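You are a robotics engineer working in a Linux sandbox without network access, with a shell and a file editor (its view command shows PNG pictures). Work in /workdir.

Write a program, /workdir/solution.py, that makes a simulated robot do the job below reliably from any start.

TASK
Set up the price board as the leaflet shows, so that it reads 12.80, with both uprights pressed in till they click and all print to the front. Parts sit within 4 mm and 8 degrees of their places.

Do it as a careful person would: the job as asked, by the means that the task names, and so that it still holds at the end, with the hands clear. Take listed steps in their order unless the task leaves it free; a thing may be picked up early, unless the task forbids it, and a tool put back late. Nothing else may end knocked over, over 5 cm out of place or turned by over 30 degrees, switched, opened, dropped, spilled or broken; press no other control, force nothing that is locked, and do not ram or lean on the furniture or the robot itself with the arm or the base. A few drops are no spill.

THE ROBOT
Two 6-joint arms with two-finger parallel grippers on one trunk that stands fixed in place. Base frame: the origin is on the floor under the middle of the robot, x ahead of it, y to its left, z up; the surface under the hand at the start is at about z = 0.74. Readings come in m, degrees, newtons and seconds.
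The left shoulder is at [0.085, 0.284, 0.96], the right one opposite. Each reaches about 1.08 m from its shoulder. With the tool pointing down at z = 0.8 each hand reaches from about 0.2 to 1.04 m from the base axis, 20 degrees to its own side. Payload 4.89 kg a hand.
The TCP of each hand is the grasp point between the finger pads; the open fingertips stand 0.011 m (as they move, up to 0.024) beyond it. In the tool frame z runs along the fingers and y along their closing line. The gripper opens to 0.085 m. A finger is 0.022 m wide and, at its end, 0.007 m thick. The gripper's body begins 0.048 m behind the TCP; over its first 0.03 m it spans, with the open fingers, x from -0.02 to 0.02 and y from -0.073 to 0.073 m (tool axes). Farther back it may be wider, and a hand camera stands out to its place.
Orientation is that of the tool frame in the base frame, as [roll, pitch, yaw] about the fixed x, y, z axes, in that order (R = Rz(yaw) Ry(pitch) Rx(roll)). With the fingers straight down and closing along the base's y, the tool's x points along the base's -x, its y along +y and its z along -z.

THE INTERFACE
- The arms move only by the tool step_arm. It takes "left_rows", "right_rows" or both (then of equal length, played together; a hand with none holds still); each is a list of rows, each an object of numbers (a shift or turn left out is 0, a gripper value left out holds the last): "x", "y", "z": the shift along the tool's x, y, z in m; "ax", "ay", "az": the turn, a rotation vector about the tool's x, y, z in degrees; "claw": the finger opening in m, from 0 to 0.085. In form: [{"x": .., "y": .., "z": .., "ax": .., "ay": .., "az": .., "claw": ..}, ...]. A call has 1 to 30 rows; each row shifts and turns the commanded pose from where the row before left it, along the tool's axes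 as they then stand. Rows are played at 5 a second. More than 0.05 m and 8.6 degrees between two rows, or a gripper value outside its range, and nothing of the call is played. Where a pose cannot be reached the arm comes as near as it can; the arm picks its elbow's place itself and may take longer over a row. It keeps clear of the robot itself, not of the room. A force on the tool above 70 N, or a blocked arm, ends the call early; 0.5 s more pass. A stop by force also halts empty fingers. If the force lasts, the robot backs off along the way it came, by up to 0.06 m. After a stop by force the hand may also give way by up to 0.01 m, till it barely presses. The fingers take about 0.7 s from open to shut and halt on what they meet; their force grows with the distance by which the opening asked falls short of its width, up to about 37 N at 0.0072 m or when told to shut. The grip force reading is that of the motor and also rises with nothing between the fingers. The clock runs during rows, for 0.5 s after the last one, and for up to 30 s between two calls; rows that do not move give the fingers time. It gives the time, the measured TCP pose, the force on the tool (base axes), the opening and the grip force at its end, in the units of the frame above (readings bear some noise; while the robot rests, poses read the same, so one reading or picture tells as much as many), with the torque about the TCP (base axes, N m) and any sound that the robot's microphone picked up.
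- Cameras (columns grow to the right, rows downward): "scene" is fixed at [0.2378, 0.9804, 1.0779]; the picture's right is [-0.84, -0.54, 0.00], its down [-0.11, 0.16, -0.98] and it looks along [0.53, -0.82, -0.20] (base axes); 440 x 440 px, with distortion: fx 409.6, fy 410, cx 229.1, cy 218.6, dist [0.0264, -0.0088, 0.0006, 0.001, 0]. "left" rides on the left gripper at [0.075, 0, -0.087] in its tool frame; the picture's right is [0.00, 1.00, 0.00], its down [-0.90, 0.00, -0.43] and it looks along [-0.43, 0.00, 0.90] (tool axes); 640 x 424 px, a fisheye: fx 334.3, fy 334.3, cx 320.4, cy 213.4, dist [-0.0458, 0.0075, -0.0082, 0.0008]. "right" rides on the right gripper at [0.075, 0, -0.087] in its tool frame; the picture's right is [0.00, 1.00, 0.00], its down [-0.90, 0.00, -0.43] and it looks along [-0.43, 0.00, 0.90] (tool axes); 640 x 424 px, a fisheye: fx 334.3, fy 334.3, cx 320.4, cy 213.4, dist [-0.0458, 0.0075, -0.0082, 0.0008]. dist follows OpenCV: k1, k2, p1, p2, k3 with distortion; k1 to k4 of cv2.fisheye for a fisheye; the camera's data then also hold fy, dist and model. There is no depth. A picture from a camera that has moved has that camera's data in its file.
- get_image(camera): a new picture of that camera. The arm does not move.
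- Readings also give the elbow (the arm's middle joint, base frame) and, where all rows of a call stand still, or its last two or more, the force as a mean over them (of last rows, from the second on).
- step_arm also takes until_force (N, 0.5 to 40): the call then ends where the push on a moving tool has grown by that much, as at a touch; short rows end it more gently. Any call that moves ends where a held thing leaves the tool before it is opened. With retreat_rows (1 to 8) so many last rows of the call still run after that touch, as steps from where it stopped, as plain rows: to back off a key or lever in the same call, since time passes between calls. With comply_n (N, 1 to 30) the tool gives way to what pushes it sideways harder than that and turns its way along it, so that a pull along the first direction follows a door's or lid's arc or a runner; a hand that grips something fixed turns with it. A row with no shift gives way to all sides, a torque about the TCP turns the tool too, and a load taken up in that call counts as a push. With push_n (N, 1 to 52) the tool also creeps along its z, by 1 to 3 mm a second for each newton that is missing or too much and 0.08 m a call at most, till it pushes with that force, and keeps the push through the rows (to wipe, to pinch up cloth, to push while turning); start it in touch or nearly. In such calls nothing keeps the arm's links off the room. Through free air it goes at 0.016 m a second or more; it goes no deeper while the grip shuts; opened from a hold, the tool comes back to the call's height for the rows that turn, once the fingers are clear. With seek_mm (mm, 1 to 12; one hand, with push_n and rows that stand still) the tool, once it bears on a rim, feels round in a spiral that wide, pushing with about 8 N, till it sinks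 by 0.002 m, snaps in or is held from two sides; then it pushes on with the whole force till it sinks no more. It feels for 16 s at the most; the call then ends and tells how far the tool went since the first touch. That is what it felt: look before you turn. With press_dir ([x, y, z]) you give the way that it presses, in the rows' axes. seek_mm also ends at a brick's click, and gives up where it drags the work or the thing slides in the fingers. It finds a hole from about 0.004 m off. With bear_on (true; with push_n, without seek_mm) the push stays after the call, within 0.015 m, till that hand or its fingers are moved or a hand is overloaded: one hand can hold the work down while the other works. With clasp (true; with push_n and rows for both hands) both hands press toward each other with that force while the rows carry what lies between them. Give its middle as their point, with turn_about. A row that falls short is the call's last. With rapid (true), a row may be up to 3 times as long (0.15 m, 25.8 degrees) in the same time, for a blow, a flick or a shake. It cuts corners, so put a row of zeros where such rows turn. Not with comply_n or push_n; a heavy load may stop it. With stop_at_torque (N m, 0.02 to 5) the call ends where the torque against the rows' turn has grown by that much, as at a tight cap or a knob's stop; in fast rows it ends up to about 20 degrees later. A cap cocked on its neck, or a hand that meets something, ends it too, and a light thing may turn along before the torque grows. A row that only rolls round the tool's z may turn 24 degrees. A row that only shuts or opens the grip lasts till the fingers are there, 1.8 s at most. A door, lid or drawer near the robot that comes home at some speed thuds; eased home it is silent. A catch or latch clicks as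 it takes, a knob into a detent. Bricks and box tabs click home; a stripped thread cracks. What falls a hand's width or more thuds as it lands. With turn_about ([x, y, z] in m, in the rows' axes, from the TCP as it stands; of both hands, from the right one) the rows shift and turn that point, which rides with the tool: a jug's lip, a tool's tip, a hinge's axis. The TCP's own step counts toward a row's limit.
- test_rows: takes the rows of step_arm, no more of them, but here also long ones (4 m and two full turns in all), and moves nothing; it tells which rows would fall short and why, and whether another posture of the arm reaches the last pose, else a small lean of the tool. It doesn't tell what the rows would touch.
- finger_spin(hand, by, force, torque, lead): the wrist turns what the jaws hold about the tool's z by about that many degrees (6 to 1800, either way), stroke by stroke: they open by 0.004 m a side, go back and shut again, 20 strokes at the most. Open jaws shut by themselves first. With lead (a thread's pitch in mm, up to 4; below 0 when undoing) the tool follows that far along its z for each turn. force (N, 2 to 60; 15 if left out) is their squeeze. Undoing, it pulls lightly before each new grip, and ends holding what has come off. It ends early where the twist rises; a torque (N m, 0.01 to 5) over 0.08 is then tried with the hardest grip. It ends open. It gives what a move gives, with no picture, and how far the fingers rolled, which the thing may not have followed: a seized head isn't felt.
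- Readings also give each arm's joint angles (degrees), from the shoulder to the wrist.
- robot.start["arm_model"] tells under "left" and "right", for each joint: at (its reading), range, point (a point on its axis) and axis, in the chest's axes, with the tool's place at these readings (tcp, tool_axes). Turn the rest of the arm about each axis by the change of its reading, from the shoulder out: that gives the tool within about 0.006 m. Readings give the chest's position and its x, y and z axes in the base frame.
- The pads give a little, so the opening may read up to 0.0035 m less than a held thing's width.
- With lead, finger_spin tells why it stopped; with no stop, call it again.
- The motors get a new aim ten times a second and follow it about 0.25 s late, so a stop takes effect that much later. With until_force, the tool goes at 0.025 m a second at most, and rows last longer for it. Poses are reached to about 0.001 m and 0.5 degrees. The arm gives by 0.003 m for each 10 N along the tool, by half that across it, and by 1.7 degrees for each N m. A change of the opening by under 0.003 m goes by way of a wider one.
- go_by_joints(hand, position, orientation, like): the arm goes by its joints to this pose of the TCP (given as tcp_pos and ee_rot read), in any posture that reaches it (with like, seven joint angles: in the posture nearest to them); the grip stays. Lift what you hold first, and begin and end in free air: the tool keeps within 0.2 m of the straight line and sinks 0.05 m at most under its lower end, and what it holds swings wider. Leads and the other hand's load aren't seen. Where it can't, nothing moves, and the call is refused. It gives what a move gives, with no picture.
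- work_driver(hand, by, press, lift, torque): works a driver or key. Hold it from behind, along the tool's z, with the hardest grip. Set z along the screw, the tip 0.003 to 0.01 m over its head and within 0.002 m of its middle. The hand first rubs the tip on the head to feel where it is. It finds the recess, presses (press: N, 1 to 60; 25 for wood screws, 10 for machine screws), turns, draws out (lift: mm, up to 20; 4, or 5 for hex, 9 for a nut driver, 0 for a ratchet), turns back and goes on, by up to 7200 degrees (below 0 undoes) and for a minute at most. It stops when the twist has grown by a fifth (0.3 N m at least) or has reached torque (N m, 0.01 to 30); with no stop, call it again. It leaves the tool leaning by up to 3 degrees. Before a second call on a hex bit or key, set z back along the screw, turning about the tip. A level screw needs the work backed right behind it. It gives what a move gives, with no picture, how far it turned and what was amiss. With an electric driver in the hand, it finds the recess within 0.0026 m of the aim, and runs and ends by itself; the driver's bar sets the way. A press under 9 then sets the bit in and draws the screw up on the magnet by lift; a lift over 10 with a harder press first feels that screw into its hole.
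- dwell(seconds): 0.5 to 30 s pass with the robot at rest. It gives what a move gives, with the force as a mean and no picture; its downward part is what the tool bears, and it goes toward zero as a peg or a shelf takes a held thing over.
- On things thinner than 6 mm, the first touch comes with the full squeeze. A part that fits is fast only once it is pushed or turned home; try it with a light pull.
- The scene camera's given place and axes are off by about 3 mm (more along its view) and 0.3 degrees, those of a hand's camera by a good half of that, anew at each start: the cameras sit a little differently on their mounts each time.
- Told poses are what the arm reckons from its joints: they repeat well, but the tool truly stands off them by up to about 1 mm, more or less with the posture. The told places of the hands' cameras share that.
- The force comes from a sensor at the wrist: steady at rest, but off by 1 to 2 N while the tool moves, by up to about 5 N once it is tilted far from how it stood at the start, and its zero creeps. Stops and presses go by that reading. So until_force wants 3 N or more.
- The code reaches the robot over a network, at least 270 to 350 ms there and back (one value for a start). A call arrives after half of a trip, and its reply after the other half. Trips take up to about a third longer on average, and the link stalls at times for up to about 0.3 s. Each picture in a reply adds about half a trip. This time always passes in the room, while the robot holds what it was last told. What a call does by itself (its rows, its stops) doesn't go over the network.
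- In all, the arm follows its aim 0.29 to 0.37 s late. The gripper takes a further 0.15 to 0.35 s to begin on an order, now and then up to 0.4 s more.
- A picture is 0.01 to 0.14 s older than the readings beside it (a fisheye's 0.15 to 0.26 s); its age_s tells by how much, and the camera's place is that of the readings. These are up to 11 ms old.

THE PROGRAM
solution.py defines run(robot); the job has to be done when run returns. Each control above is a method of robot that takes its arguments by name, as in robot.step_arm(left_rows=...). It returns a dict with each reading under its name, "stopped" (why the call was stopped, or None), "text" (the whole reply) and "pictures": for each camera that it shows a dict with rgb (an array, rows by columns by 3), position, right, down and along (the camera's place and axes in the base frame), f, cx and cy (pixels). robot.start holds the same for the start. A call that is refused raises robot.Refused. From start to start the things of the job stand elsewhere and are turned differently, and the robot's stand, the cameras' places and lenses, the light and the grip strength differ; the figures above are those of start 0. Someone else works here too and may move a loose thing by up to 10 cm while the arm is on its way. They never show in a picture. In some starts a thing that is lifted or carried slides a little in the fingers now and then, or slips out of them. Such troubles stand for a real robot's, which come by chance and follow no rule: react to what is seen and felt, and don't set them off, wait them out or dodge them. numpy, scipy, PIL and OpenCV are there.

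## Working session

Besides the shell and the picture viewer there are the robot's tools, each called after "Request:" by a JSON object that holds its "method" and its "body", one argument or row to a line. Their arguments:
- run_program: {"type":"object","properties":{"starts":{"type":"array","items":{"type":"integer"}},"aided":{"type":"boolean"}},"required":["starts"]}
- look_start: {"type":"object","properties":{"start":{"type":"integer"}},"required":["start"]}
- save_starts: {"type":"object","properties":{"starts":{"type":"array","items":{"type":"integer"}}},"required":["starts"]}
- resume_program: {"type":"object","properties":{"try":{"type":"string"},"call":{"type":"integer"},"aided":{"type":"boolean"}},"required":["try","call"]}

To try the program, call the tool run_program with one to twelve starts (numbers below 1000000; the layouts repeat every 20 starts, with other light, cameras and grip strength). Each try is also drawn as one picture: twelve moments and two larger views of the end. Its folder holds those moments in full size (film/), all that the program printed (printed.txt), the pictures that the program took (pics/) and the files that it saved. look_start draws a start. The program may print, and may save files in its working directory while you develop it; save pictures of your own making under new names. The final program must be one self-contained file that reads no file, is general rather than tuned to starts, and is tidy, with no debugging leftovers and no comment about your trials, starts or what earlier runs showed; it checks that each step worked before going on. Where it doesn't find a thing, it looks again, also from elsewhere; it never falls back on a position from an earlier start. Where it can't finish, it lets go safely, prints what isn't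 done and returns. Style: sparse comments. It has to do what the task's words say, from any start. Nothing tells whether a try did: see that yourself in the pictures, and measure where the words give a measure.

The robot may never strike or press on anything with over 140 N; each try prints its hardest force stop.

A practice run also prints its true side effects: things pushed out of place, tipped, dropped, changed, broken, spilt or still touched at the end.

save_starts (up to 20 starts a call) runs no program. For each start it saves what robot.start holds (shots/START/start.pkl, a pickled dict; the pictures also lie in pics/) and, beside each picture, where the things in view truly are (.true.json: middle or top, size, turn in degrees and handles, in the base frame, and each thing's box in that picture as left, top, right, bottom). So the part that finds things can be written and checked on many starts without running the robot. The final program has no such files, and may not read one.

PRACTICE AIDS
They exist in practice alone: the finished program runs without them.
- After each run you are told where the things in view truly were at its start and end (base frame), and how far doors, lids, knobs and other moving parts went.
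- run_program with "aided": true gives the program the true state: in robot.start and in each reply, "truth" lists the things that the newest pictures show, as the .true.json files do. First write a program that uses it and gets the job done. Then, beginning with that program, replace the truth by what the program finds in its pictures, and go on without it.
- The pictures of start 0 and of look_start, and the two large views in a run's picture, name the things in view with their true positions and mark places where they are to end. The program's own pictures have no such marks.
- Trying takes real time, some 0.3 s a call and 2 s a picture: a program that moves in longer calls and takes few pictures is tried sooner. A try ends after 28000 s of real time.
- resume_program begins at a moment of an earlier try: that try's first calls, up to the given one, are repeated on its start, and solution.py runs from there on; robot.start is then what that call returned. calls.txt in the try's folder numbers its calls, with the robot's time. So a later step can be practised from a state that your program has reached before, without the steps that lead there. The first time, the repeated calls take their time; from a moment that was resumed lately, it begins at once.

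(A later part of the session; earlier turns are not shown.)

```bash
cd /workdir; for d in runs/013*; do echo == $d; grep -v '^ *$' $d/printed.txt | cut -c1-230; done
```

```text
== runs/013_start0
   6 base [795.4 -10.9 158.6]
  29 base [676.8  43.9 159.4]
  63 PART unit tile
  96   close True left w 3.9/4.0  c [0. 1. 0.] d [ 0.  0. -1.] [ 0.   0.  59.2] world [ 0. -0. -1.] off [-0.1 -0.  -1.1] [ 0.  -0.8  0.2]
 104   sight True #18 base 0.89/273 unit 0.81/43 / base 0.89/273 unit 0.83/45 moved [ 0.4 -0.5 -0.8 -0.1 -0.1 -0.3] at [ 0.9 -0.1 62.3 -0.2  0.   0.1]
 109   sight True #20 base 0.88/267 unit 0.84/43 / base 0.88/266 unit 0.85/44 moved [ 0.2 -0.3 -0.3 -0.1 -0.2 -0. ] at [ 0.7 -0.5 30.4 -0.3 -0.2 -0.5]
 116   bring -5 True [ 0.7 -0.   0.5 -0.1 -0.2 -0.1] [-0.9 -0.2  1.3]
 121   sight True #22 base 0.87/248 unit 0.88/42 / base 0.87/248 unit 0.88/42 moved [-0.4  0.1 -0.2  2.1 -0.1  0.6] at [ 0.5  0.1  0.5  2.  -0.3  0.5]
 121 PART tile 0
 154   close True left w 3.9/4.0  c [0. 1. 0.] d [ 0.  0. -1.] [ 0.   0.  59.2] world [ 0.  0. -1.] off [-0.6  0.4  0.1] [-0.3 -0.7 -0.4]
 156 !! stopped in row 6 (left hand): the held thing left the tool [[673.0, 403.0, 852.0, 0.0], [518.0, -24.0, 864.0, 85.1]]
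 156 TROUBLE a part slipped out of the left hand
 188   pin #33 tile 0.97/59 region 0.00 0.00 [673.5 404.3 783.9]
 188   found [673.5 404.3 783.9] up [0.0, 0.0, 1.0] 4s
 188   recognise 0 [[0.76], [], [0.0], []]
 207   close True left w 3.9/4.0  c [0. 1. 0.] d [ 0.  0. -1.] [ 0.   0.  59.2] world [ 0. -0. -1.] off [-0.3 -0.5 -0.5] [ 1.3 -0.2 -0.5]
 214   sight True #37 base 0.82/232 tile 0.89/47 / base 0.82/232 tile 0.89/47 moved [-0.1  0.4 -4.1  0.1  0.1  0.5] at [ 0.3 -0.7 58.7  0.  -0.1  0.5]
 218   sight True #39 base 0.81/224 tile 0.87/45 / base 0.81/224 tile 0.85/44 moved [ 0.1 -0.3 -0.7 -0.1 -0.1  0.2] at [ 0.   0.1 29.6 -0.1 -0.   0.2]
 226   bring -5 True [ 0.1  0.   0.8  0.3 -0.   0. ] [-0.6 -0.3  1. ]
 232   sight True #41 base 0.78/229 tile 0.93/40 / base 0.78/229 tile 0.93/40 moved [-0.4  0.2 -0.6 -0.   0.2 -0.1] at [-0.3  0.1  0.2  0.2  0.2 -0.1]
 232 PART tile 8
 265   close True left w 3.9/4.0  c [0. 1. 0.] d [ 0.  0. -1.] [ 0.   0.  59.2] world [ 0. -0. -1.] off [ 0.1  0.3 -0.1] [-0.6 -0.7 -0.6]
 274   sight True #48 base 0.82/245 tile 0.74/40 / base 0.82/244 tile 0.70/38 moved [ 0.2  0.1  0.2 -0.1 -0.3  0.7] at [ 0.2  0.  62.3 -0.2 -0.4  1. ]
 279   sight True #50 base 0.83/248 tile 0.69/35 / base 0.82/248 tile 0.72/38 moved [-0.9 -0.1 -0.2  0.3  0.2 -0.5] at [-1.   0.3 30.2  0.6  0.1 -0.6]
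 286   bring -5 True [ 0.3  0.4  0.6  0.1 -0.1 -0.1] [ 0.1 -0.6  0.5]
 292   sight True #52 base 0.79/249 tile 0.75/36 / base 0.79/249 tile 0.75/36 moved [-0.3 -0.2 -0.3  1.4  0.3  0.1] at [0.1 0.1 0.4 1.5 0.3 0. ]
 292 PART tile 2
 325   close True left w 3.9/4.0  c [0. 1. 0.] d [ 0.  0. -1.] [ 0.   0.  59.2] world [ 0.  0. -1.] off [-0.6 -0.1 -0.3] [ 1.3  0.  -0.3]
 333   sight True #59 base 0.80/237 tile 0.70/38 / base 0.80/235 tile 0.70/37 moved [ 0.9  0.2  0.3 -0.  -0.   0.6] at [ 0.7  1.2 62.8  0.3  0.   0.5]
 337   sight True #61 base 0.80/233 tile 0.67/35 / base 0.79/233 tile 0.73/38 moved [-0.4 -0.2 -0.5  0.2 -0.4 -0.6] at [-0.9  0.4 30.   0.4 -0.4 -0.7]
 345   bring -5 True [-0.   0.1  0.2  0.1  0.1 -0.1] [ 0.1 -0.7  0.1]
 350   sight True #63 base 0.74/230 tile 0.84/38 / base 0.74/230 tile 0.84/38 moved [-0.5 -0.2  0.3 -0.6  0.4  0. ] at [-0.5 -0.2  0.4 -0.4  0.5  0. ]
 350 PART tile 1
 382   close True left w 3.9/4.0  c [0. 1. 0.] d [ 0.  0. -1.] [ 0.   0.  59.2] world [ 0.  0. -1.] off [ 0.3 -0.1 -1.4] [ 1.5 -0.5 -0.5]
 390   sight True #70 base 0.74/173 tile 0.78/42 / base 0.76/179 tile 0.75/40 moved [ 0.4  0.1 -1.1  0.3  0.5 -0.3] at [ 1.2  0.8 62.6  0.8  0.5 -0.6]
 395   sight True #72 base 0.66/145 tile 0.83/44 / base 0.66/145 tile 0.85/44 moved [ 0.9 -0.3 -0.2 -0.2 -0.5 -0.2] at [ 0.2  0.1 29.3 -0.2 -0.6 -0.2]
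 402   bring -5 True [ 0.3 -0.   0.7 -0.   0.1  0.3] [-0.4 -0.6 -0.3]
 407   sight True #74 base 0.65/159 tile 0.82/37 / base 0.65/159 tile 0.82/37 moved [-0.7 -0.4 -0.3 -0.2  0.2  0.3] at [-0.3 -0.3  0.2 -0.2  0.3  0.5]
 407 PART upright
 442   close True right w 20.0/20.0 feels c [-1. -0. -0.] d [ 0.   0.7 -0.7] [  0.  -17.8 109.8] world [ 0.7 -0.  -0.7] off [-0.2  0.6  4.4] [-0.7 -1.6 -1.1]
 448   sight True #81 base 0.95/163 upri 0.95/57 / base 0.94/161 upri 0.95/57 moved [ 0.3 -2.5  2.9 -0.2  0.1 -0.3] at [ 0.1 -4.8 73.7 -0.8 -0.1 -0.3]
 453   sight True #83 base 0.92/159 upri 0.97/63 / base 0.92/159 upri 0.97/63 moved [-0.2  0.   0.8  0.2  0.   0.1] at [ 0.1  0.6 39.1  0.4  0.1  0.3]
 461 !! heard: snap [[680.0, 53.0, 887.0, 85.1], [695.0, -67.0, 864.0, 20.0]]
 461   bring -5 True [-0.4  0.5  1.4  0.4  0.2  0.3] [-1.  -0.7 -1. ]
 466   sight True #85 base 0.83/164 upri 0.96/104 / base 0.83/164 upri 0.97/105 moved [ 0.3 -0.6 -0.  -0.5 -0.2  0.3] at [-0.  -0.4  1.5 -0.1 -0.   0.6]
 466 PART upright
 501   close True right w 20.0/20.0 feels c [-1. -0. -0.] d [ 0.   0.7 -0.7] [  0.  -17.8 109.8] world [ 0.7  0.  -0.7] off [1.  0.1 3.9] [-1.  -1.7 -0.7]
 510   sight True #92 base 0.86/136 upri 0.97/58 / base 0.86/136 upri 0.97/58 moved [ 0.7 -2.7  2.1 -0.7 -0.2 -0. ] at [ 1.1 -3.  73.2 -0.5 -0.2  0. ]
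 515   sight True #94 base 0.85/131 upri 1.00/66 / base 0.84/131 upri 1.00/66 moved [-0.  -0.5  0.7 -0.1  0.1  0. ] at [-0.2 -1.  39.  -0.2  0.1  0. ]
 523 !! heard: snap [[682.0, 277.0, 888.0, 85.1], [696.0, 157.0, 864.0, 20.0]]
 523   bring -5 True [ 0.   0.5  0.8  0.4 -0.  -0. ] [-1.4 -1.7 -0.6]
 528   sight True #96 base 0.74/132 upri 0.95/104 / base 0.74/132 upri 0.94/100 moved [-0.  -0.2 -0.8 -0.4  0.1 -0.4] at [-0.1 -0.1  0.2 -0.   0.  -0.4]
 528 PART name panel
 561   close True right w 3.9/4.0  c [ 0. -1.  0.] d [ 0.  0. -1.] [ 0.   0.  67.2] world [ 0. -0. -1.] off [ 0.9 -0.3 -0.6] [-0.3 -0.7  0.3]
 568   sight True #103 upri 0.91/21 upri 0.90/9 base 0.66/114 name 0.85/22 / upri 0.92/22 upri 0.90/9 base 0.65/114 name 0.92/23 moved [ 5.9 -0.5  0.1  0.   1.8  0.1] at [  7.3  -0.6 176.6   0.    1.6  -0.3]
 573   sight True #105 upri 0.96/22 upri 0.90/9 base 0.70/124 name 0.85/22 / upri 0.96/22 upri 0.90/9 base 0.69/124 name 0.88/23 moved [ 0.1  0.  -1.1 -0.  -0.1  0. ] at [  0.2   0.6 142.9   0.4   0.    0.1]
 579   sight True #107 upri 0.95/19 upri 0.80/8 base 0.71/125 name 0.88/23 / upri 0.88/21 upri 0.90/9 base 0.70/124 name 0.74/20 moved [-1.5 -0.  -1.8  0.   1.2 -0. ] at [ -1.8   0.2 123.2  -0.1   2.2  -0. ]
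 587   bring -5 True [ 1.1 -0.4 20.5 -0.4  1.  -0.2] [-0.9 -5.8  0.6]
 593   sight True #109 upri 0.86/18 upri 0.65/30 base 0.68/127 name 0.64/56 / upri 0.90/19 upri 0.67/30 base 0.68/126 name 0.64/57 moved [-0.  -0.5 -0.6 -0.3  0.1  0.9] at [ 1.5  0.7 20.8 -0.5  0.7 -0.4]
 593   PRESS (np.float64(2.148751174548551), array([22.1, 19.6]))
 596 !! stops so far: 1, the hardest at 70 N | stopped in row 8 (right hand): the force on the tool passed its limit at 70 N (the readings are from after the stop) [[498.0, 452.0, 1100.0, 85.1], [710.0, 117.0, 988.0, 14.0]]
 598 !! stops so far: 1, the hardest at 70 N [[498.0, 452.0, 1100.0, 85.1], [710.0, 117.0, 1038.0, 0.0]]
 598 TROUBLE the right hand was stopped on its way
 602 !! stops so far: 1, the hardest at 70 N [[498.0, 452.0, 1100.0, 85.1], [501.0, -388.0, 1100.0, 84.9]]
 606 !! stops so far: 1, the hardest at 70 N [[713.0, 43.0, 978.0, 26.0], [501.0, -388.0, 1100.0, 84.9]]
 608 !! stops so far: 1, the hardest at 70 N [[711.0, 44.0, 972.0, 26.0], [501.0, -388.0, 1100.0, 84.9]]
 612 !! stops so far: 1, the hardest at 70 N [[711.0, 45.0, 912.0, 26.0], [501.0, -388.0, 1100.0, 84.9]]
 614 !! stops so far: 1, the hardest at 70 N [[711.0, 45.0, 912.0, 3.9], [501.0, -388.0, 1100.0, 84.9]]
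 614   close True left w 3.9/4.0  c [0. 1. 0.] d [ 0.  0. -1.] [ 0.   0.  67.2] world [-0.  0. -1.] off [0.2 0.7 0.3] [ 2.  -0.2  0.5]
 616 !! stops so far: 1, the hardest at 70 N [[710.0, 45.0, 953.0, 3.9], [501.0, -388.0, 1100.0, 84.9]]
 619 !! stops so far: 1, the hardest at 70 N [[709.0, 47.0, 1069.0, 3.9], [501.0, -388.0, 1100.0, 84.9]]
 619   sight True #112 upri 0.67/10 upri 0.50/10 base 0.58/94 name 0.13/7 / upri 0.80/8 upri 0.69/11 base 0.58/84 name 0.56/9 moved [-23.8  -0.9  43.5   0.    3.9  -0.6] at [-24.5  -1.4 221.2   0.3   4.2   0.4]
 626 !! stops so far: 1, the hardest at 70 N [[712.0, 24.0, 993.0, 3.9], [501.0, -388.0, 1100.0, 84.9]]
 626   sight True #114 upri 0.80/8 upri 0.75/12 base 0.69/105 name 0.69/11 / upri 0.80/8 upri 0.75/12 base 0.65/89 name 0.71/10 moved [-0.6 -0.1  1.5  0.2  1.2 -0.7] at [ -0.4  -0.9 145.1   0.2   1.   -0.2]
 630 !! stops so far: 1, the hardest at 70 N [[713.0, 25.0, 984.0, 3.9], [501.0, -388.0, 1100.0, 84.9]]
 632 !! stops so far: 1, the hardest at 70 N [[713.0, 26.0, 970.0, 3.9], [501.0, -388.0, 1100.0, 84.9]]
 632   sight True #116 upri 0.80/8 upri 0.75/12 base 0.71/103 name 0.69/11 / upri 0.80/8 upri 0.75/12 base 0.69/95 name 0.81/13 moved [ 3.8  0.3 10.4  0.1 -9.5  0.3] at [  1.6   1.  132.1   0.2  -9.4   0.3]
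 636 !! stops so far: 1, the hardest at 70 N [[713.0, 25.0, 998.0, 3.9], [501.0, -388.0, 1100.0, 84.9]]
 639 !! stops so far: 1, the hardest at 70 N [[713.0, 26.0, 1012.0, 3.9], [501.0, -388.0, 1100.0, 84.9]]
 639   sight True #118 upri 0.80/8 upri 0.75/12 base 0.70/110 name 0.71/10 / upri 0.80/8 upri 0.75/12 base 0.69/107 name 0.71/10 moved [ 0.3 -0.  -2.4  0.1 -1.1 -0.1] at [ -0.9   1.2 174.6   0.6  -1.1   0.3]
 644 !! stops so far: 1, the hardest at 70 N [[713.0, 26.0, 981.0, 3.9], [501.0, -388.0, 1100.0, 84.9]]
 644   sight True #120 upri 0.80/8 upri 0.75/12 base 0.69/118 name 0.75/12 / upri 0.80/8 upri 0.75/12 base 0.67/106 name 0.86/12 moved [ 0.8  0.1  3.1 -0.1  0.4  0.1] at [  0.1   0.7 147.6   0.1   0.8   0.5]
 648 !! stops so far: 1, the hardest at 70 N [[712.0, 25.0, 978.0, 3.9], [501.0, -388.0, 1100.0, 84.9]]
 648   sight True #122 upri 0.80/8 upri 0.75/12 base 0.69/117 name 0.86/12 / upri 0.80/8 upri 0.75/12 base 0.67/110 name 0.75/9 moved [-0.1 -0.   0.4  0.   0.4 -0.1] at [  0.5  -0.4 144.4  -0.    0.5  -0.1]
 652 !! stops so far: 1, the hardest at 70 N [[713.0, 26.0, 970.0, 3.9], [501.0, -388.0, 1100.0, 84.9]]
 654 !! stops so far: 1, the hardest at 70 N [[713.0, 26.0, 954.0, 3.9], [501.0, -388.0, 1100.0, 84.9]]
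 654   sight True #124 upri 0.80/8 upri 0.75/12 base 0.68/103 name 0.79/11 / upri 0.80/8 upri 0.75/12 base 0.67/97 name 0.75/9 moved [ 0.1 -0.   0.5  0.  -0.5 -0.1] at [ -0.7  -0.1 120.7  -0.1  -0.7  -0.1]
 659 !! stops so far: 1, the hardest at 70 N [[714.0, 26.0, 912.0, 3.9], [501.0, -388.0, 1100.0, 84.9]]
 659   bring -5 True [-0.5  1.7 79.4  0.1 -0.3 -0.1] [-0.1  0.   0.8]
 660 !! stops so far: 1, the hardest at 70 N [[714.0, 27.0, 912.0, 3.9], [501.0, -388.0, 1100.0, 84.9]]
 662 !! stops so far: 1, the hardest at 70 N [[714.0, 27.0, 912.0, 17.9], [501.0, -388.0, 1100.0, 84.9]]
 664 !! stops so far: 1, the hardest at 70 N [[714.0, 20.0, 977.0, 17.9], [501.0, -388.0, 1100.0, 84.9]]
 664   sight True #126 upri 0.94/34 upri 0.77/10 base 0.67/131 name 0.65/54 / upri 0.89/24 upri 0.78/14 base 0.66/125 name 0.73/46 moved [  0.9  -0.3 -78.7   0.5   0.5  -0.1] at [0.5 0.7 0.8 0.4 0.4 0. ]
 664 PART offer panel
 668 !! stops so far: 1, the hardest at 70 N [[759.0, 328.0, 1103.0, 84.9], [501.0, -388.0, 1100.0, 84.9]]
 672 !! stops so far: 1, the hardest at 70 N [[759.0, 327.0, 1103.0, 84.9], [760.0, -260.0, 1101.0, 84.9]]
 677 !! stops so far: 1, the hardest at 70 N [[528.0, 202.0, 1104.0, 84.9], [760.0, -260.0, 1101.0, 84.9]]
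 680 !! stops so far: 1, the hardest at 70 N [[528.0, 202.0, 1104.0, 84.9], [528.0, -139.0, 1105.0, 84.9]]
 685 !! stops so far: 1, the hardest at 70 N [[498.0, 451.0, 1101.0, 84.9], [527.0, -139.0, 1105.0, 84.9]]
 689 !! stops so far: 1, the hardest at 70 N [[499.0, 451.0, 1101.0, 84.9], [655.0, -273.0, 848.0, 26.5]]
 691 !! stops so far: 1, the hardest at 70 N [[499.0, 451.0, 1101.0, 84.9], [654.0, -274.0, 843.0, 26.5]]
 694 !! stops so far: 1, the hardest at 70 N [[499.0, 451.0, 1101.0, 84.9], [655.0, -274.0, 783.0, 26.5]]
 696 !! stops so far: 1, the hardest at 70 N [[499.0, 451.0, 1101.0, 84.9], [655.0, -274.0, 783.0, 3.9]]
 696   close True right w 3.9/4.0  c [ 0. -1.  0.] d [ 0.  0. -1.] [ 0.   0.  33.2] world [ 0. -0. -1.] off [-0.1  0.  -0. ] [-0.2 -1.  -0.1]
 698 !! stops so far: 1, the hardest at 70 N [[499.0, 451.0, 1101.0, 84.9], [655.0, -274.0, 825.0, 3.9]]
 703 !! stops so far: 1, the hardest at 70 N [[499.0, 452.0, 1100.0, 84.9], [710.0, 46.0, 1034.0, 3.9]]
 703   sight True #133 upri 0.92/12 upri 0.90/9 base 0.66/116 offe 0.92/23 / upri 0.92/12 upri 0.80/8 base 0.66/116 offe 0.88/21 moved [ 0.9 -0.4  1.   0.  -1.5  0.2] at [ -0.5  -2.2 104.5  -0.3  -1.4   0.2]
 708 !! stops so far: 1, the hardest at 70 N [[499.0, 452.0, 1101.0, 84.9], [713.0, 46.0, 1002.0, 3.9]]
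 708   sight True #135 upri 0.92/12 upri 0.80/8 base 0.69/118 offe 0.88/22 / upri 0.92/12 upri 0.80/8 base 0.69/118 offe 0.85/22 moved [ 0.1 -0.1  0.1  0.  -0.2  0. ] at [-1.3  0.3 72.4  0.2  0.2 -0.2]
 711 !! stops so far: 1, the hardest at 70 N [[499.0, 452.0, 1100.0, 84.9], [713.0, 46.0, 1000.0, 3.9]]
 711   bring 62 True [-1.8  0.3 69.7  0.4  0.9 -0.1] [-0.4 -0.7 -0.3]
 711   sight True #137 upri 0.92/12 upri 0.80/8 base 0.68/115 offe 0.88/23 / upri 0.92/12 upri 0.80/8 base 0.67/114 offe 0.89/24 moved [-0.9  0.2 -1.1 -0.   1.6 -0. ] at [-2.9  0.7 68.6  0.4  2.5 -0.1]
 715 !! stops so far: 1, the hardest at 70 N [[499.0, 452.0, 1100.0, 84.9], [713.0, 45.0, 1030.0, 3.9]]
 718 !! stops so far: 1, the hardest at 70 N [[499.0, 452.0, 1100.0, 84.9], [711.0, 44.0, 1035.0, 3.9]]
 718   sight True #139 upri 0.92/12 upri 0.80/8 base 0.68/120 offe 0.92/23 / upri 0.92/12 upri 0.80/8 base 0.68/120 offe 0.85/22 moved [-0.2 -0.3  0.2  0.   0.4  0. ] at [ -0.7  -1.7 104.    0.1   1.7   0.3]
 722 !! stops so far: 1, the hardest at 70 N [[499.0, 452.0, 1100.0, 84.9], [712.0, 45.0, 1000.0, 3.9]]
 722   sight True #141 upri 0.82/14 upri 0.80/8 base 0.70/126 offe 0.92/23 / upri 0.82/14 upri 0.80/8 base 0.70/126 offe 0.96/26 moved [16.6 -0.1 -3.8 -0.  -3.3  0. ] at [16.2  0.4 65.8 -0.  -3.5  0.4]
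 726 !! stops so far: 1, the hardest at 70 N [[499.0, 452.0, 1100.0, 84.9], [713.0, 59.0, 1006.0, 3.9]]
 726   sight True #143 upri 0.92/12 upri 0.80/8 base 0.70/119 offe 0.85/23 / upri 0.92/12 upri 0.90/9 base 0.69/118 offe 0.88/23 moved [-0.4 -0.   1.   0.   0.6 -0.1] at [-0.4  0.1 71.3  0.   0.5 -0.2]
 730 !! stops so far: 1, the hardest at 70 N [[499.0, 452.0, 1101.0, 84.9], [713.0, 59.0, 998.0, 3.9]]
 732 !! stops so far: 1, the hardest at 70 N [[499.0, 452.0, 1100.0, 84.9], [712.0, 59.0, 997.0, 3.9]]
 732   bring 47 True [-0.2 -0.1 62.   0.1  0.4 -0.2] [-0.8 -0.8 -0.8]
 732   sight True #145 upri 0.92/12 upri 0.90/9 base 0.68/112 offe 0.92/24 / upri 0.92/12 upri 0.90/9 base 0.68/113 offe 0.83/20 moved [-0.5  0.1  0.7 -0.   0.8  0. ] at [-0.6 -0.1 62.7  0.1  1.2 -0.1]
 735 !! stops so far: 1, the hardest at 70 N [[499.0, 452.0, 1100.0, 84.9], [712.0, 59.0, 1027.0, 3.9]]
 738 !! stops so far: 1, the hardest at 70 N [[499.0, 452.0, 1100.0, 84.9], [712.0, 59.0, 1039.0, 3.9]]
 738   sight True #147 upri 0.92/12 upri 0.86/12 base 0.64/107 offe 0.88/23 / upri 0.92/12 upri 0.86/12 base 0.65/109 offe 0.88/23 moved [-0.5 -0.2 -0.1  0.   0.9 -0. ] at [ -0.9  -1.1 104.8  -0.1   1.9   0.2]
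< truncated lines 129-393 >
... 0. -1.  0.] d [ 0.  0. -1.] [-0.  0. 15.] world [-0.1  0.  -1. ] off [ 0.4 -0.3  0.2] [-2.1 -0.3 -0.4]
1217 !! stops so far: 1, the hardest at 70 N [[679.0, 178.0, 1066.0, 84.9], [713.0, 44.0, 1002.0, 23.9]]
1219 !! stops so far: 1, the hardest at 70 N [[679.0, 178.0, 1066.0, 84.9], [712.0, 46.0, 1016.0, 23.9]]
1219   sight True #273 upri 0.88/23 upri 1.00/28 base 0.78/93 top  0.80/52 / upri 0.88/23 upri 1.00/28 base 0.78/93 top  0.80/52 moved [ 0.2 -0.2  0.5  0.5  0.3 -0.3] at [-0.1 -0.3 62.2  0.1  0.1 -0. ]
1223 !! stops so far: 1, the hardest at 70 N [[679.0, 178.0, 1066.0, 84.9], [712.0, 47.0, 980.0, 23.9]]
1223   sight True #275 upri 0.84/16 upri 1.00/25 base 0.71/84 top  0.82/55 / upri 0.84/16 upri 1.00/25 base 0.70/83 top  0.82/56 moved [-0.   0.4  0.2  0.2 -0.1  0. ] at [-0.5  0.8 27.3  0.3  0.  -0. ]
1227 !! stops so far: 1, the hardest at 70 N [[679.0, 178.0, 1066.0, 84.9], [711.0, 46.0, 973.0, 23.9]]
1229 !! stops so far: 1, the hardest at 70 N [[678.0, 178.0, 1066.0, 84.9], [712.0, 45.0, 961.0, 23.9]]
1229   sight True #277 upri 0.85/11 upri 1.00/18 base 0.75/83 top  0.84/54 / upri 0.92/12 upri 1.00/18 base 0.76/81 top  0.84/54 moved [-0.  -0.1 -0.1  0.2 -0.2  0. ] at [ 1.2  0.6  7.9  0.2 -0.1  0. ]
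1233 !! stops so far: 1, the hardest at 70 N [[679.0, 178.0, 1066.0, 84.9], [712.0, 45.0, 959.0, 23.7]]
1233   bring -5 True [1.5 0.7 5.7 0.1 0.4 0. ] [-0.6 -1.9  1.3]
1234 !! stops so far: 1, the hardest at 70 N [[679.0, 178.0, 1066.0, 84.9], [712.0, 45.0, 960.0, 23.7]]
1236 !! stops so far: 1, the hardest at 70 N [[679.0, 178.0, 1066.0, 84.9], [713.0, 46.0, 960.0, 38.0]]
1238 !! stops so far: 1, the hardest at 70 N [[679.0, 178.0, 1066.0, 84.9], [713.0, 45.0, 1024.0, 38.0]]
1238   sight True #279 upri 0.82/18 upri 1.00/19 base 0.80/98 top  0.71/85 / upri 0.82/18 upri 1.00/20 base 0.79/99 top  0.90/130 moved [-0.7  0.1 -0.3 -6.   1.2  0.3] at [ 0.5  0.3  6.3 -5.9  1.6  0.3]
1238   PRESS (np.float64(0.8713827327976754), array([9.9, 2.6]))
1238 TROUBLE no clear way for the right hand
1242 !! stops so far: 1, the hardest at 70 N [[679.0, 178.0, 1066.0, 84.9], [722.0, 42.0, 1026.0, 46.0]]
1243 !! stops so far: 1, the hardest at 70 N [[679.0, 178.0, 1066.0, 84.9], [720.0, 44.0, 1020.0, 46.0]]
1247 !! stops so far: 1, the hardest at 70 N [[679.0, 178.0, 1066.0, 84.9], [713.0, 45.0, 960.0, 46.0]]
1250 !! stops so far: 1, the hardest at 70 N [[679.0, 178.0, 1066.0, 84.9], [713.0, 45.0, 960.0, 23.9]]
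1250   close True right w 23.9/24.0  c [ 0. -1.  0.] d [ 0.  0. -1.] [-0.  0. 15.] world [-0.1  0.  -1. ] off [ 0.3 -0.1  0.1] [-0.6 -0.3 -0.3]
1252 !! stops so far: 1, the hardest at 70 N [[679.0, 178.0, 1066.0, 84.9], [713.0, 45.0, 1002.0, 23.9]]
1254 !! stops so far: 1, the hardest at 70 N [[678.0, 178.0, 1066.0, 84.9], [713.0, 44.0, 1017.0, 23.9]]
1254   sight True #282 upri 0.85/22 upri 1.00/29 base 0.78/94 top  0.78/51 / upri 0.85/22 upri 1.00/29 base 0.78/94 top  0.78/51 moved [ 0.7 -0.1 -0.1  0.1 -0.5 -0.5] at [ 2.2  1.3 62.6 -0.1  0.1 -0.1]
1259 !! stops so far: 1, the hardest at 70 N [[679.0, 178.0, 1066.0, 84.9], [711.0, 47.0, 982.0, 23.9]]
1259   sight True #284 upri 0.79/15 upri 1.00/25 base 0.72/84 top  0.82/53 / upri 0.79/15 upri 1.00/25 base 0.72/84 top  0.82/53 moved [ 0.   0.1  0.  -0.  -0.2  0.1] at [-0.8 -0.2 28.5 -0.1 -0.1 -0. ]
1262 !! stops so far: 1, the hardest at 70 N [[679.0, 178.0, 1066.0, 84.9], [712.0, 47.0, 974.0, 23.9]]
1264 !! stops so far: 1, the hardest at 70 N [[678.0, 178.0, 1066.0, 84.9], [712.0, 46.0, 962.0, 23.9]]
1264   sight True #286 upri 0.85/11 upri 1.00/20 base 0.76/82 top  0.82/54 / upri 0.85/11 upri 1.00/20 base 0.75/81 top  0.83/55 moved [ 0.2 -0.2 -0.2  0.1 -0.   0. ] at [0.9 0.7 7.5 0.4 0.3 0.1]
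1268 !! stops so far: 1, the hardest at 70 N [[679.0, 178.0, 1066.0, 84.9], [712.0, 46.0, 960.0, 23.9]]
1268   bring -5 True [1.2 0.8 5.7 0.5 0.5 0.1] [-0.8 -2.   0.6]
1269 !! stops so far: 1, the hardest at 70 N [[679.0, 178.0, 1066.0, 84.9], [712.0, 46.0, 960.0, 23.9]]
1271 !! stops so far: 1, the hardest at 70 N [[679.0, 178.0, 1066.0, 84.9], [712.0, 46.0, 960.0, 38.0]]
1273 !! stops so far: 1, the hardest at 70 N [[679.0, 178.0, 1066.0, 84.9], [712.0, 44.0, 1025.0, 38.0]]
1273   sight True #288 upri 0.86/18 upri 1.00/20 base 0.79/99 top  0.87/128 / upri 0.86/19 upri 1.00/19 base 0.79/99 top  0.76/112 moved [-0.7  0.  -2.2 -6.3  1.2  0.1] at [-0.   0.9  3.8 -5.8  1.8  0.1]
1273   PRESS (np.float64(0.9233395187978748), array([ 7.8, -0.3]))
1273 TROUBLE no clear way for the right hand
1273 TROUBLE the top rail is not fitted: no clear way for the right hand
Stopped: the top rail is not fitted: no clear way for the right hand
1279 !! stops so far: 1, the hardest at 70 N [[497.0, 451.0, 1100.0, 84.9], [712.0, 44.0, 1025.0, 38.0]]
1282 !! stops so far: 1, the hardest at 70 N [[497.0, 451.0, 1100.0, 84.9], [500.0, -388.0, 1100.0, 85.1]]
Not in place: top rail, star
1282 cpu 149
== runs/013_start1
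   5 base [764.6 -12.6 -28.2]
  29 base [765.4 -12.2 -88. ]
  59 PART unit tile
  92   close True left w 4.1/4.0  c [0. 1. 0.] d [ 0.  0. -1.] [ 0.   0.  59.2] world [-0. -0. -1.] off [ 0.5  0.2 -0.4] [-0.1 -0.4 -0.3]
 100   sight True #18 base 0.86/258 unit 0.72/43 / base 0.86/258 unit 0.72/43 moved [ 0.4 -0.1  0.2 -0.1  0.3 -0.1] at [ 0.9 -1.4 64.1 -0.2  0.2 -0.2]
 105   sight True #20 base 0.86/255 unit 0.81/43 / base 0.86/255 unit 0.73/43 moved [ 0.8  0.  -0.4 -0.2 -0.2  0.5] at [ 0.3  0.2 29.5  0.  -0.3  0.8]
 113   bring -5 True [ 0.2  0.1  0.8  0.3 -0.2 -0.1] [ 0.1 -0.7  0.9]
 119   sight True #22 base 0.81/237 unit 0.67/32 / base 0.80/236 unit 0.65/31 moved [-0.3 -0.5 -0.7 -0.5  0.1 -0.1] at [-0.1 -0.4  0.3 -0.3 -0.1 -0.2]
 119 PART tile 0
 153   close True left w 4.1/4.0  c [0. 1. 0.] d [ 0.  0. -1.] [ 0.   0.  59.2] world [-0.  0. -1.] off [-1.4 -0.2  0.8] [ 0.  -0.2  0. ]
 161   sight True #29 base 0.85/249 tile 0.71/40 / base 0.85/249 tile 0.70/38 moved [-0.9  0.3  2.2 -0.1  0.6  0.4] at [-0.1  0.4 65.   0.4  0.4  0.3]
 167   sight True #31 base 0.82/232 tile 0.74/40 / base 0.81/231 tile 0.74/40 moved [ 0.6  0.2 -1.1  0.1 -1.2  0.2] at [ 0.4  0.  28.5  0.1 -1.   0. ]
 175   bring -5 True [ 0.6  0.2  1.  -0.3  0.1  0. ] [-0.2 -0.6  1. ]
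 180   sight True #33 base 0.82/245 tile 0.85/41 / base 0.82/245 tile 0.85/41 moved [-0.8  0.1 -0.5 -1.2  0.6  0.3] at [-0.1  0.4  0.6 -1.6  0.7  0.3]
 180 PART tile 8
 214   close True left w 4.1/4.0  c [0. 1. 0.] d [ 0.  0. -1.] [ 0.   0.  59.2] world [ 0.  0. -1.] off [ 0.2 -0.2 -0.4] [ 0.7 -1.1  0.5]
 223   sight True #40 base 0.80/236 tile 0.76/41 / base 0.80/237 tile 0.78/42 moved [ 1.3  0.4  0.8 -0.  -0.6  0.4] at [ 0.9 -1.6 64.1  0.1 -0.5  0.2]
 228   sight True #42 base 0.79/238 tile 0.81/44 / base 0.80/239 tile 0.87/47 moved [-0.  -0.4 -0.5  0.2 -0.1 -0.5] at [ 0.5 -0.9 29.4 -0.3 -0.3 -0.2]
 236   bring -5 True [ 0.2  0.1  1.   0.  -0.1  0.2] [-0.4 -1.   1.9]
 241   sight True #44 base 0.75/234 tile 0.75/36 / base 0.75/233 tile 0.75/36 moved [-0.4 -0.2 -0.4  2.2 -0.1 -0.9] at [-0.1 -0.1  0.5  2.3 -0.2 -0.6]
 241 PART tile 2
 275   close True left w 4.1/4.0  c [0. 1. 0.] d [ 0.  0. -1.] [ 0.   0.  59.2] world [ 0.  0. -1.] off [-0.8  0.7 -0.5] [ 0.2 -0.7  0.4]
 284   sight True #51 base 0.78/224 tile 0.70/38 / base 0.78/224 tile 0.72/39 moved [ 0.5  0.2  0.6 -0.1 -0.5  0.5] at [ 0.7 -1.3 63.5 -0.5 -0.6  0.6]
 289   sight True #53 base 0.77/220 tile 0.77/40 / base 0.77/220 tile 0.75/39 moved [ 0.2 -0.1 -1.  -0.1 -0.2  0.1] at [-0.   0.2 28.6  0.1 -0.1  0.2]
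 297   bring -5 True [ 0.3 -0.1  0.6 -0.1 -0.   0.1] [-0.2 -1.3  0.9]
 302   sight True #55 base 0.70/211 tile 0.76/34 / base 0.70/211 tile 0.76/34 moved [-0.9  0.1 -0.1  0.2  0.4  0.1] at [-0.8 -0.   0.5  0.1  0.4  0.3]
 302 PART tile 1
 336   close True left w 4.1/4.0  c [0. 1. 0.] d [ 0.  0. -1.] [ 0.   0.  59.2] world [-0.  0. -1.] off [-1.1  0.4  0.5] [ 1.7 -1.   0.6]
 343   sight True #62 base 0.66/154 tile 0.76/41 / base 0.67/157 tile 0.76/41 moved [ 0.1  0.3  1.7 -0.1 -0.1  0.6] at [ 1.3 -0.8 63.9 -0.1 -0.3  0.7]
 348   sight True #64 base 0.61/137 tile 0.74/40 / base 0.61/137 tile 0.76/41 moved [-0.5 -0.3 -0.6 -0.2  0.6  0. ] at [ 0.1 -0.6 29.5 -0.4  0.3  0.3]
 356   bring -5 True [-0.3  0.   1.4  0.   0.1  0.3] [ 0.1 -0.8  2.1]
 362   sight True #66 base 0.64/158 tile 0.84/38 / base 0.65/160 tile 0.84/38 moved [-0.5  0.2 -1.  -0.2  0.6 -0. ] at [-0.5  0.2  0.4 -0.1  0.5  0.3]
 362 PART upright
 398   close True right w 20.1/20.0 feels c [-1. -0. -0.] d [ 0.   0.7 -0.7] [  0.  -17.8 109.8] world [ 0.7  0.1 -0.7] off [ 0.6 -0.4  3.9] [-0.1  1.4 -0.3]
 404   sight True #73 base 0.95/163 upri 0.84/53 / base 0.95/163 upri 0.86/55 moved [ 0.6 -0.6  1.6  0.2  0.  -0.2] at [ 0.4 -0.6 71.7  0.2 -0.1 -0.7]
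 409   sight True #75 base 0.92/147 upri 0.93/63 / base 0.92/147 upri 0.91/62 moved [ 0.  -0.1  1.2  0.   0.1  0.1] at [ 0.7  0.4 39.2  0.2 -0.1 -0.3]
 418 !! heard: snap [[708.0, -3.0, 885.0, 85.3], [728.0, -122.0, 863.0, 20.1]]
 418   bring -5 True [-0.   0.6  1.2  0.4  0.1 -0.1] [-0.6  1.8  0.3]
 423   sight True #77 base 0.83/168 upri 0.93/100 / base 0.84/169 upri 0.93/100 moved [ 0.1 -1.  -1.2 -0.6 -0.1 -0.3] at [ 0.2 -0.3  0.1 -0.2 -0.  -0.3]
 423 PART upright
 459   close True right w 20.1/20.0 feels c [-1. -0. -0.] d [ 0.   0.7 -0.7] [  0.  -17.8 109.8] world [ 0.7  0.1 -0.7] off [-0.4 -1.   4.2] [0.1 1.7 0.6]
 467   sight True #84 base 0.83/134 upri 0.90/56 / base 0.83/135 upri 0.89/55 moved [-0.3 -2.4  0.9 -0.4  0.4 -0.1] at [-0.9  1.6 72.1 -0.2  0.5 -0.4]
 472   sight True #86 base 0.82/115 upri 0.93/62 / base 0.82/115 upri 0.93/62 moved [-0.  -0.2  1.3  0.2  0.1  0.1] at [-0.3 -0.2 39.1  0.2  0.2 -0.3]
 480 !! heard: snap [[700.0, 221.0, 884.0, 85.3], [722.0, 102.0, 864.0, 20.1]]
 480   bring -5 True [-0.6  0.8  1.3  0.4  0.3 -0.3] [-0.4  2.   0.5]
 486   sight True #88 base 0.71/133 upri 0.96/104 / base 0.71/133 upri 0.94/102 moved [ 0.6 -0.8 -1.3 -0.7 -0.3 -0. ] at [-0.1 -0.3  0.2 -0.2  0.1 -0.3]
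 486 PART name panel
 519   close True right w 4.1/4.0  c [ 0. -1.  0.] d [ 0.  0. -1.] [ 0.   0.  67.2] world [ 0.  0. -1.] off [0.3 0.1 0.3] [-1.9  1.3 -0.5]
 527   sight True #95 upri 0.96/24 upri 1.00/4 base 0.70/115 name 0.89/24 / upri 0.96/24 upri 1.00/4 base 0.70/115 name 0.88/21 moved [ 2.4 -0.3  1.6  0.  -2.  -0. ] at [  2.9  -0.5 177.7   0.1  -2.   -0.9]
 531   sight True #97 upri 1.00/22 upri 1.00/4 base 0.70/124 name 0.81/22 / upri 1.00/22 upri 1.00/4 base 0.70/124 name 0.81/21 moved [ 0.   0.1  0.7 -0.  -0.   0.1] at [  0.2   0.8 144.7   0.2   0.1   0.2]
 537   sight True #99 upri 1.00/22 upri 1.00/4 base 0.71/122 name 0.81/26 / upri 1.00/22 upri 1.00/4 base 0.72/122 name 0.55/34 moved [ 0.9  0.2 -0.4 -0.  -0.8  0. ] at [  1.4  -0.5 121.8  -0.2  -0.7  -0.2]
 542   bring -5 True [  3.6  -0.1 111.2  -0.3  -0.8  -0.1] [-1.4  0.5 -0.8]
 547   sight True #101 upri 1.00/21 upri 0.60/18 base 0.73/124 name 0.76/42 / upri 1.00/26 upri 0.75/18 base 0.73/122 name 0.52/30 moved [  -5.1    3.5 -111.     0.7    1.    -0.3] at [ 0.   3.7  0.1  0.4  0.2 -0.5]
 582   pin #107 name 0.00/0 region 1.33 0.00 [ 810.8 -343.5  740.7]
 599   pin #110 name 0.22/38 region 0.00 -0.02 [ 819.1 -310.9  778.7]
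 615 !! heard: thud [[736.0, -46.0, 966.0, 85.3], [811.0, -288.0, 893.0, 85.3]]
 615   pin #113 name 0.29/51 region -0.04 0.03 [749.6 -17.5 861.7]
 615 TROUBLE the name panel fell and was not found again
 659   pin #120 name 1.00/241 region 1.95 1.82 [881.8  23.7 741.9]
 659   found [881.8  23.7 741.9] up [0.0, -1.0, 0.01] 9s
 659   recognise 2 [[0.01, 0.02, 0.0], [], [0.0, 0.0, 0.0], []]
 689   close True right w 74.1/74.0 feels c [0. 0. 1.] d [0.7 0.7 0. ] [-15.8 -16.8  37. ] world [-0.1  0.7 -0.7] off [-1.4 -1.4  2. ] [ 0.7 -1.   3. ]
 692   recognise 2 [[0.01, 0.02, 0.0], [], [0.0, 0.0, 0.0], []]
 705   meet 128 40 [(array([712.2, -17.1, 955.4]), array([ 0.9, -0. , -0.5])), (array([808.3, -19.3, 913.1]), array([-0., -0., -1.]))] 1s
 705   held #124 name 0.65/125 / name 0.84/161 [-1.8 -0.4  0.3 -0.5  0.   0.1]
 705   recognise 0 [[0.01, 0.02, 0.0], [0.12], [0.0, 0.0, 0.0], [0.73]]
 727   meet 16 5 [(array([ 816.1,   83.2, 1020.7]), array([ 0. , -0.9, -0.5])), (array([806.8, -30.9, 998.8]), array([ 0.1,  0.5, -0.9]))] 2s
 727   held #126 name 0.84/141 / name 0.84/141 [ 0.3  0.2  0.5 -0.  -0.1  0. ]
 736   close True left w 4.1/4.0  c [ 0. -1.  0.] d [ 0.  0. -1.] [-24.    0.   80.2] world [ 0.  -0.9 -0.5] off [1.2 0.3 0. ] [-0.6 -0.2  1.6]
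 749   sight True #128 upri 0.68/43 upri 0.77/47 base 0.79/90 name 0.94/60 / upri 0.68/43 upri 0.77/47 base 0.80/91 name 0.94/60 moved [-2.3  0.3  0.3 -0.1  0.3 -0.1] at [ -3.4   0.4 178.5  -0.1   0.1  -0.3]
 754   sight True #130 upri 0.70/44 upri 0.78/47 base 0.77/96 name 0.93/69 / upri 0.70/44 upri 0.78/47 base 0.78/97 name 0.93/71 moved [-0.3 -0.2  0.1 -0.1  0.   0. ] at [  0.2   0.9 143.9  -0.2   0.1  -0.5]
 760   sight True #132 upri 0.67/41 upri 0.82/49 base 0.80/101 name 0.82/78 / upri 0.67/41 upri 0.82/50 base 0.80/101 name 0.82/78 moved [ 0.   0.3 -0.9  0.2  0.1 -0.1] at [ -0.8   1.1 120.3  -0.1   0.2  -0.6]
 768   bring -5 True [ 0.4  1.3  1.6  0.1 -0.1 -0.7] [ 1.5 -0.7  2.2]
 773   sight True #134 upri 0.71/35 upri 0.63/57 base 0.77/94 name 0.93/94 / upri 0.71/35 upri 0.63/57 base 0.78/93 name 0.93/94 moved [-0.2  0.5 -1.4  0.1 -0.  -0.3] at [-0.4  3.   1.2  0.2 -0.1 -1.1]
 811   pin #140 name 0.50/7 region 1.32 0.20 [ 820.7 -362.   741.5]
 828   pin #143 name 0.12/19 region 0.00 0.19 [ 828.5 -331.2  777.7]
 844   pin #146 name 0.98/195 region 1.15 1.28 [741.2   1.5 860.9]
 844   found [741.2   1.5 860.9] up [-0.0, -0.0, 1.0] 14s
 844   recognise 2 [[0.22], [], [0.04], []]
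 868   close True left w 4.1/4.0  c [0. 1. 0.] d [ 0.  0. -1.] [ 0.   0.  67.2] world [-0.  0. -1.] off [0.9 0.1 0. ] [ 1.7 -0.4  0.5]
 870   recognise 2 [[0.22], [], [0.04], []]
 870 TROUBLE the hands cannot meet with the name panel
 870   recognise 2 [[0.22], [], [0.04], []]
 870 TROUBLE the hands cannot meet with the name panel
 870   recognise 2 [[0.22], [], [0.04], []]
 870 TROUBLE the hands cannot meet with the name panel
 870   recognise 2 [[0.22], [], [0.04], []]
 870 TROUBLE the hands cannot meet with the name panel
 870   recognise 2 [[0.22], [], [0.04], []]
 870 TROUBLE the hands cannot meet with the name panel
 870   recognise 2 [[0.22], [], [0.04], []]
 870 TROUBLE the hands cannot meet with the name panel
 870   recognise 2 [[0.22], [], [0.04], []]
 870 TROUBLE the hands cannot meet with the name panel
 870   recognise 2 [[0.22], [], [0.04], []]
 870 TROUBLE the hands cannot meet with the name panel
 870 TROUBLE the name panel is not fitted: the hands cannot meet with the name panel
Stopped: the name panel is not fitted: the hands cannot meet with the name panel
 870 TROUBLE no clear way for the left hand
The hands are not clear: no clear way for the left hand
Not in place: name panel, offer panel, top rail, star
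 870 cpu 174
```

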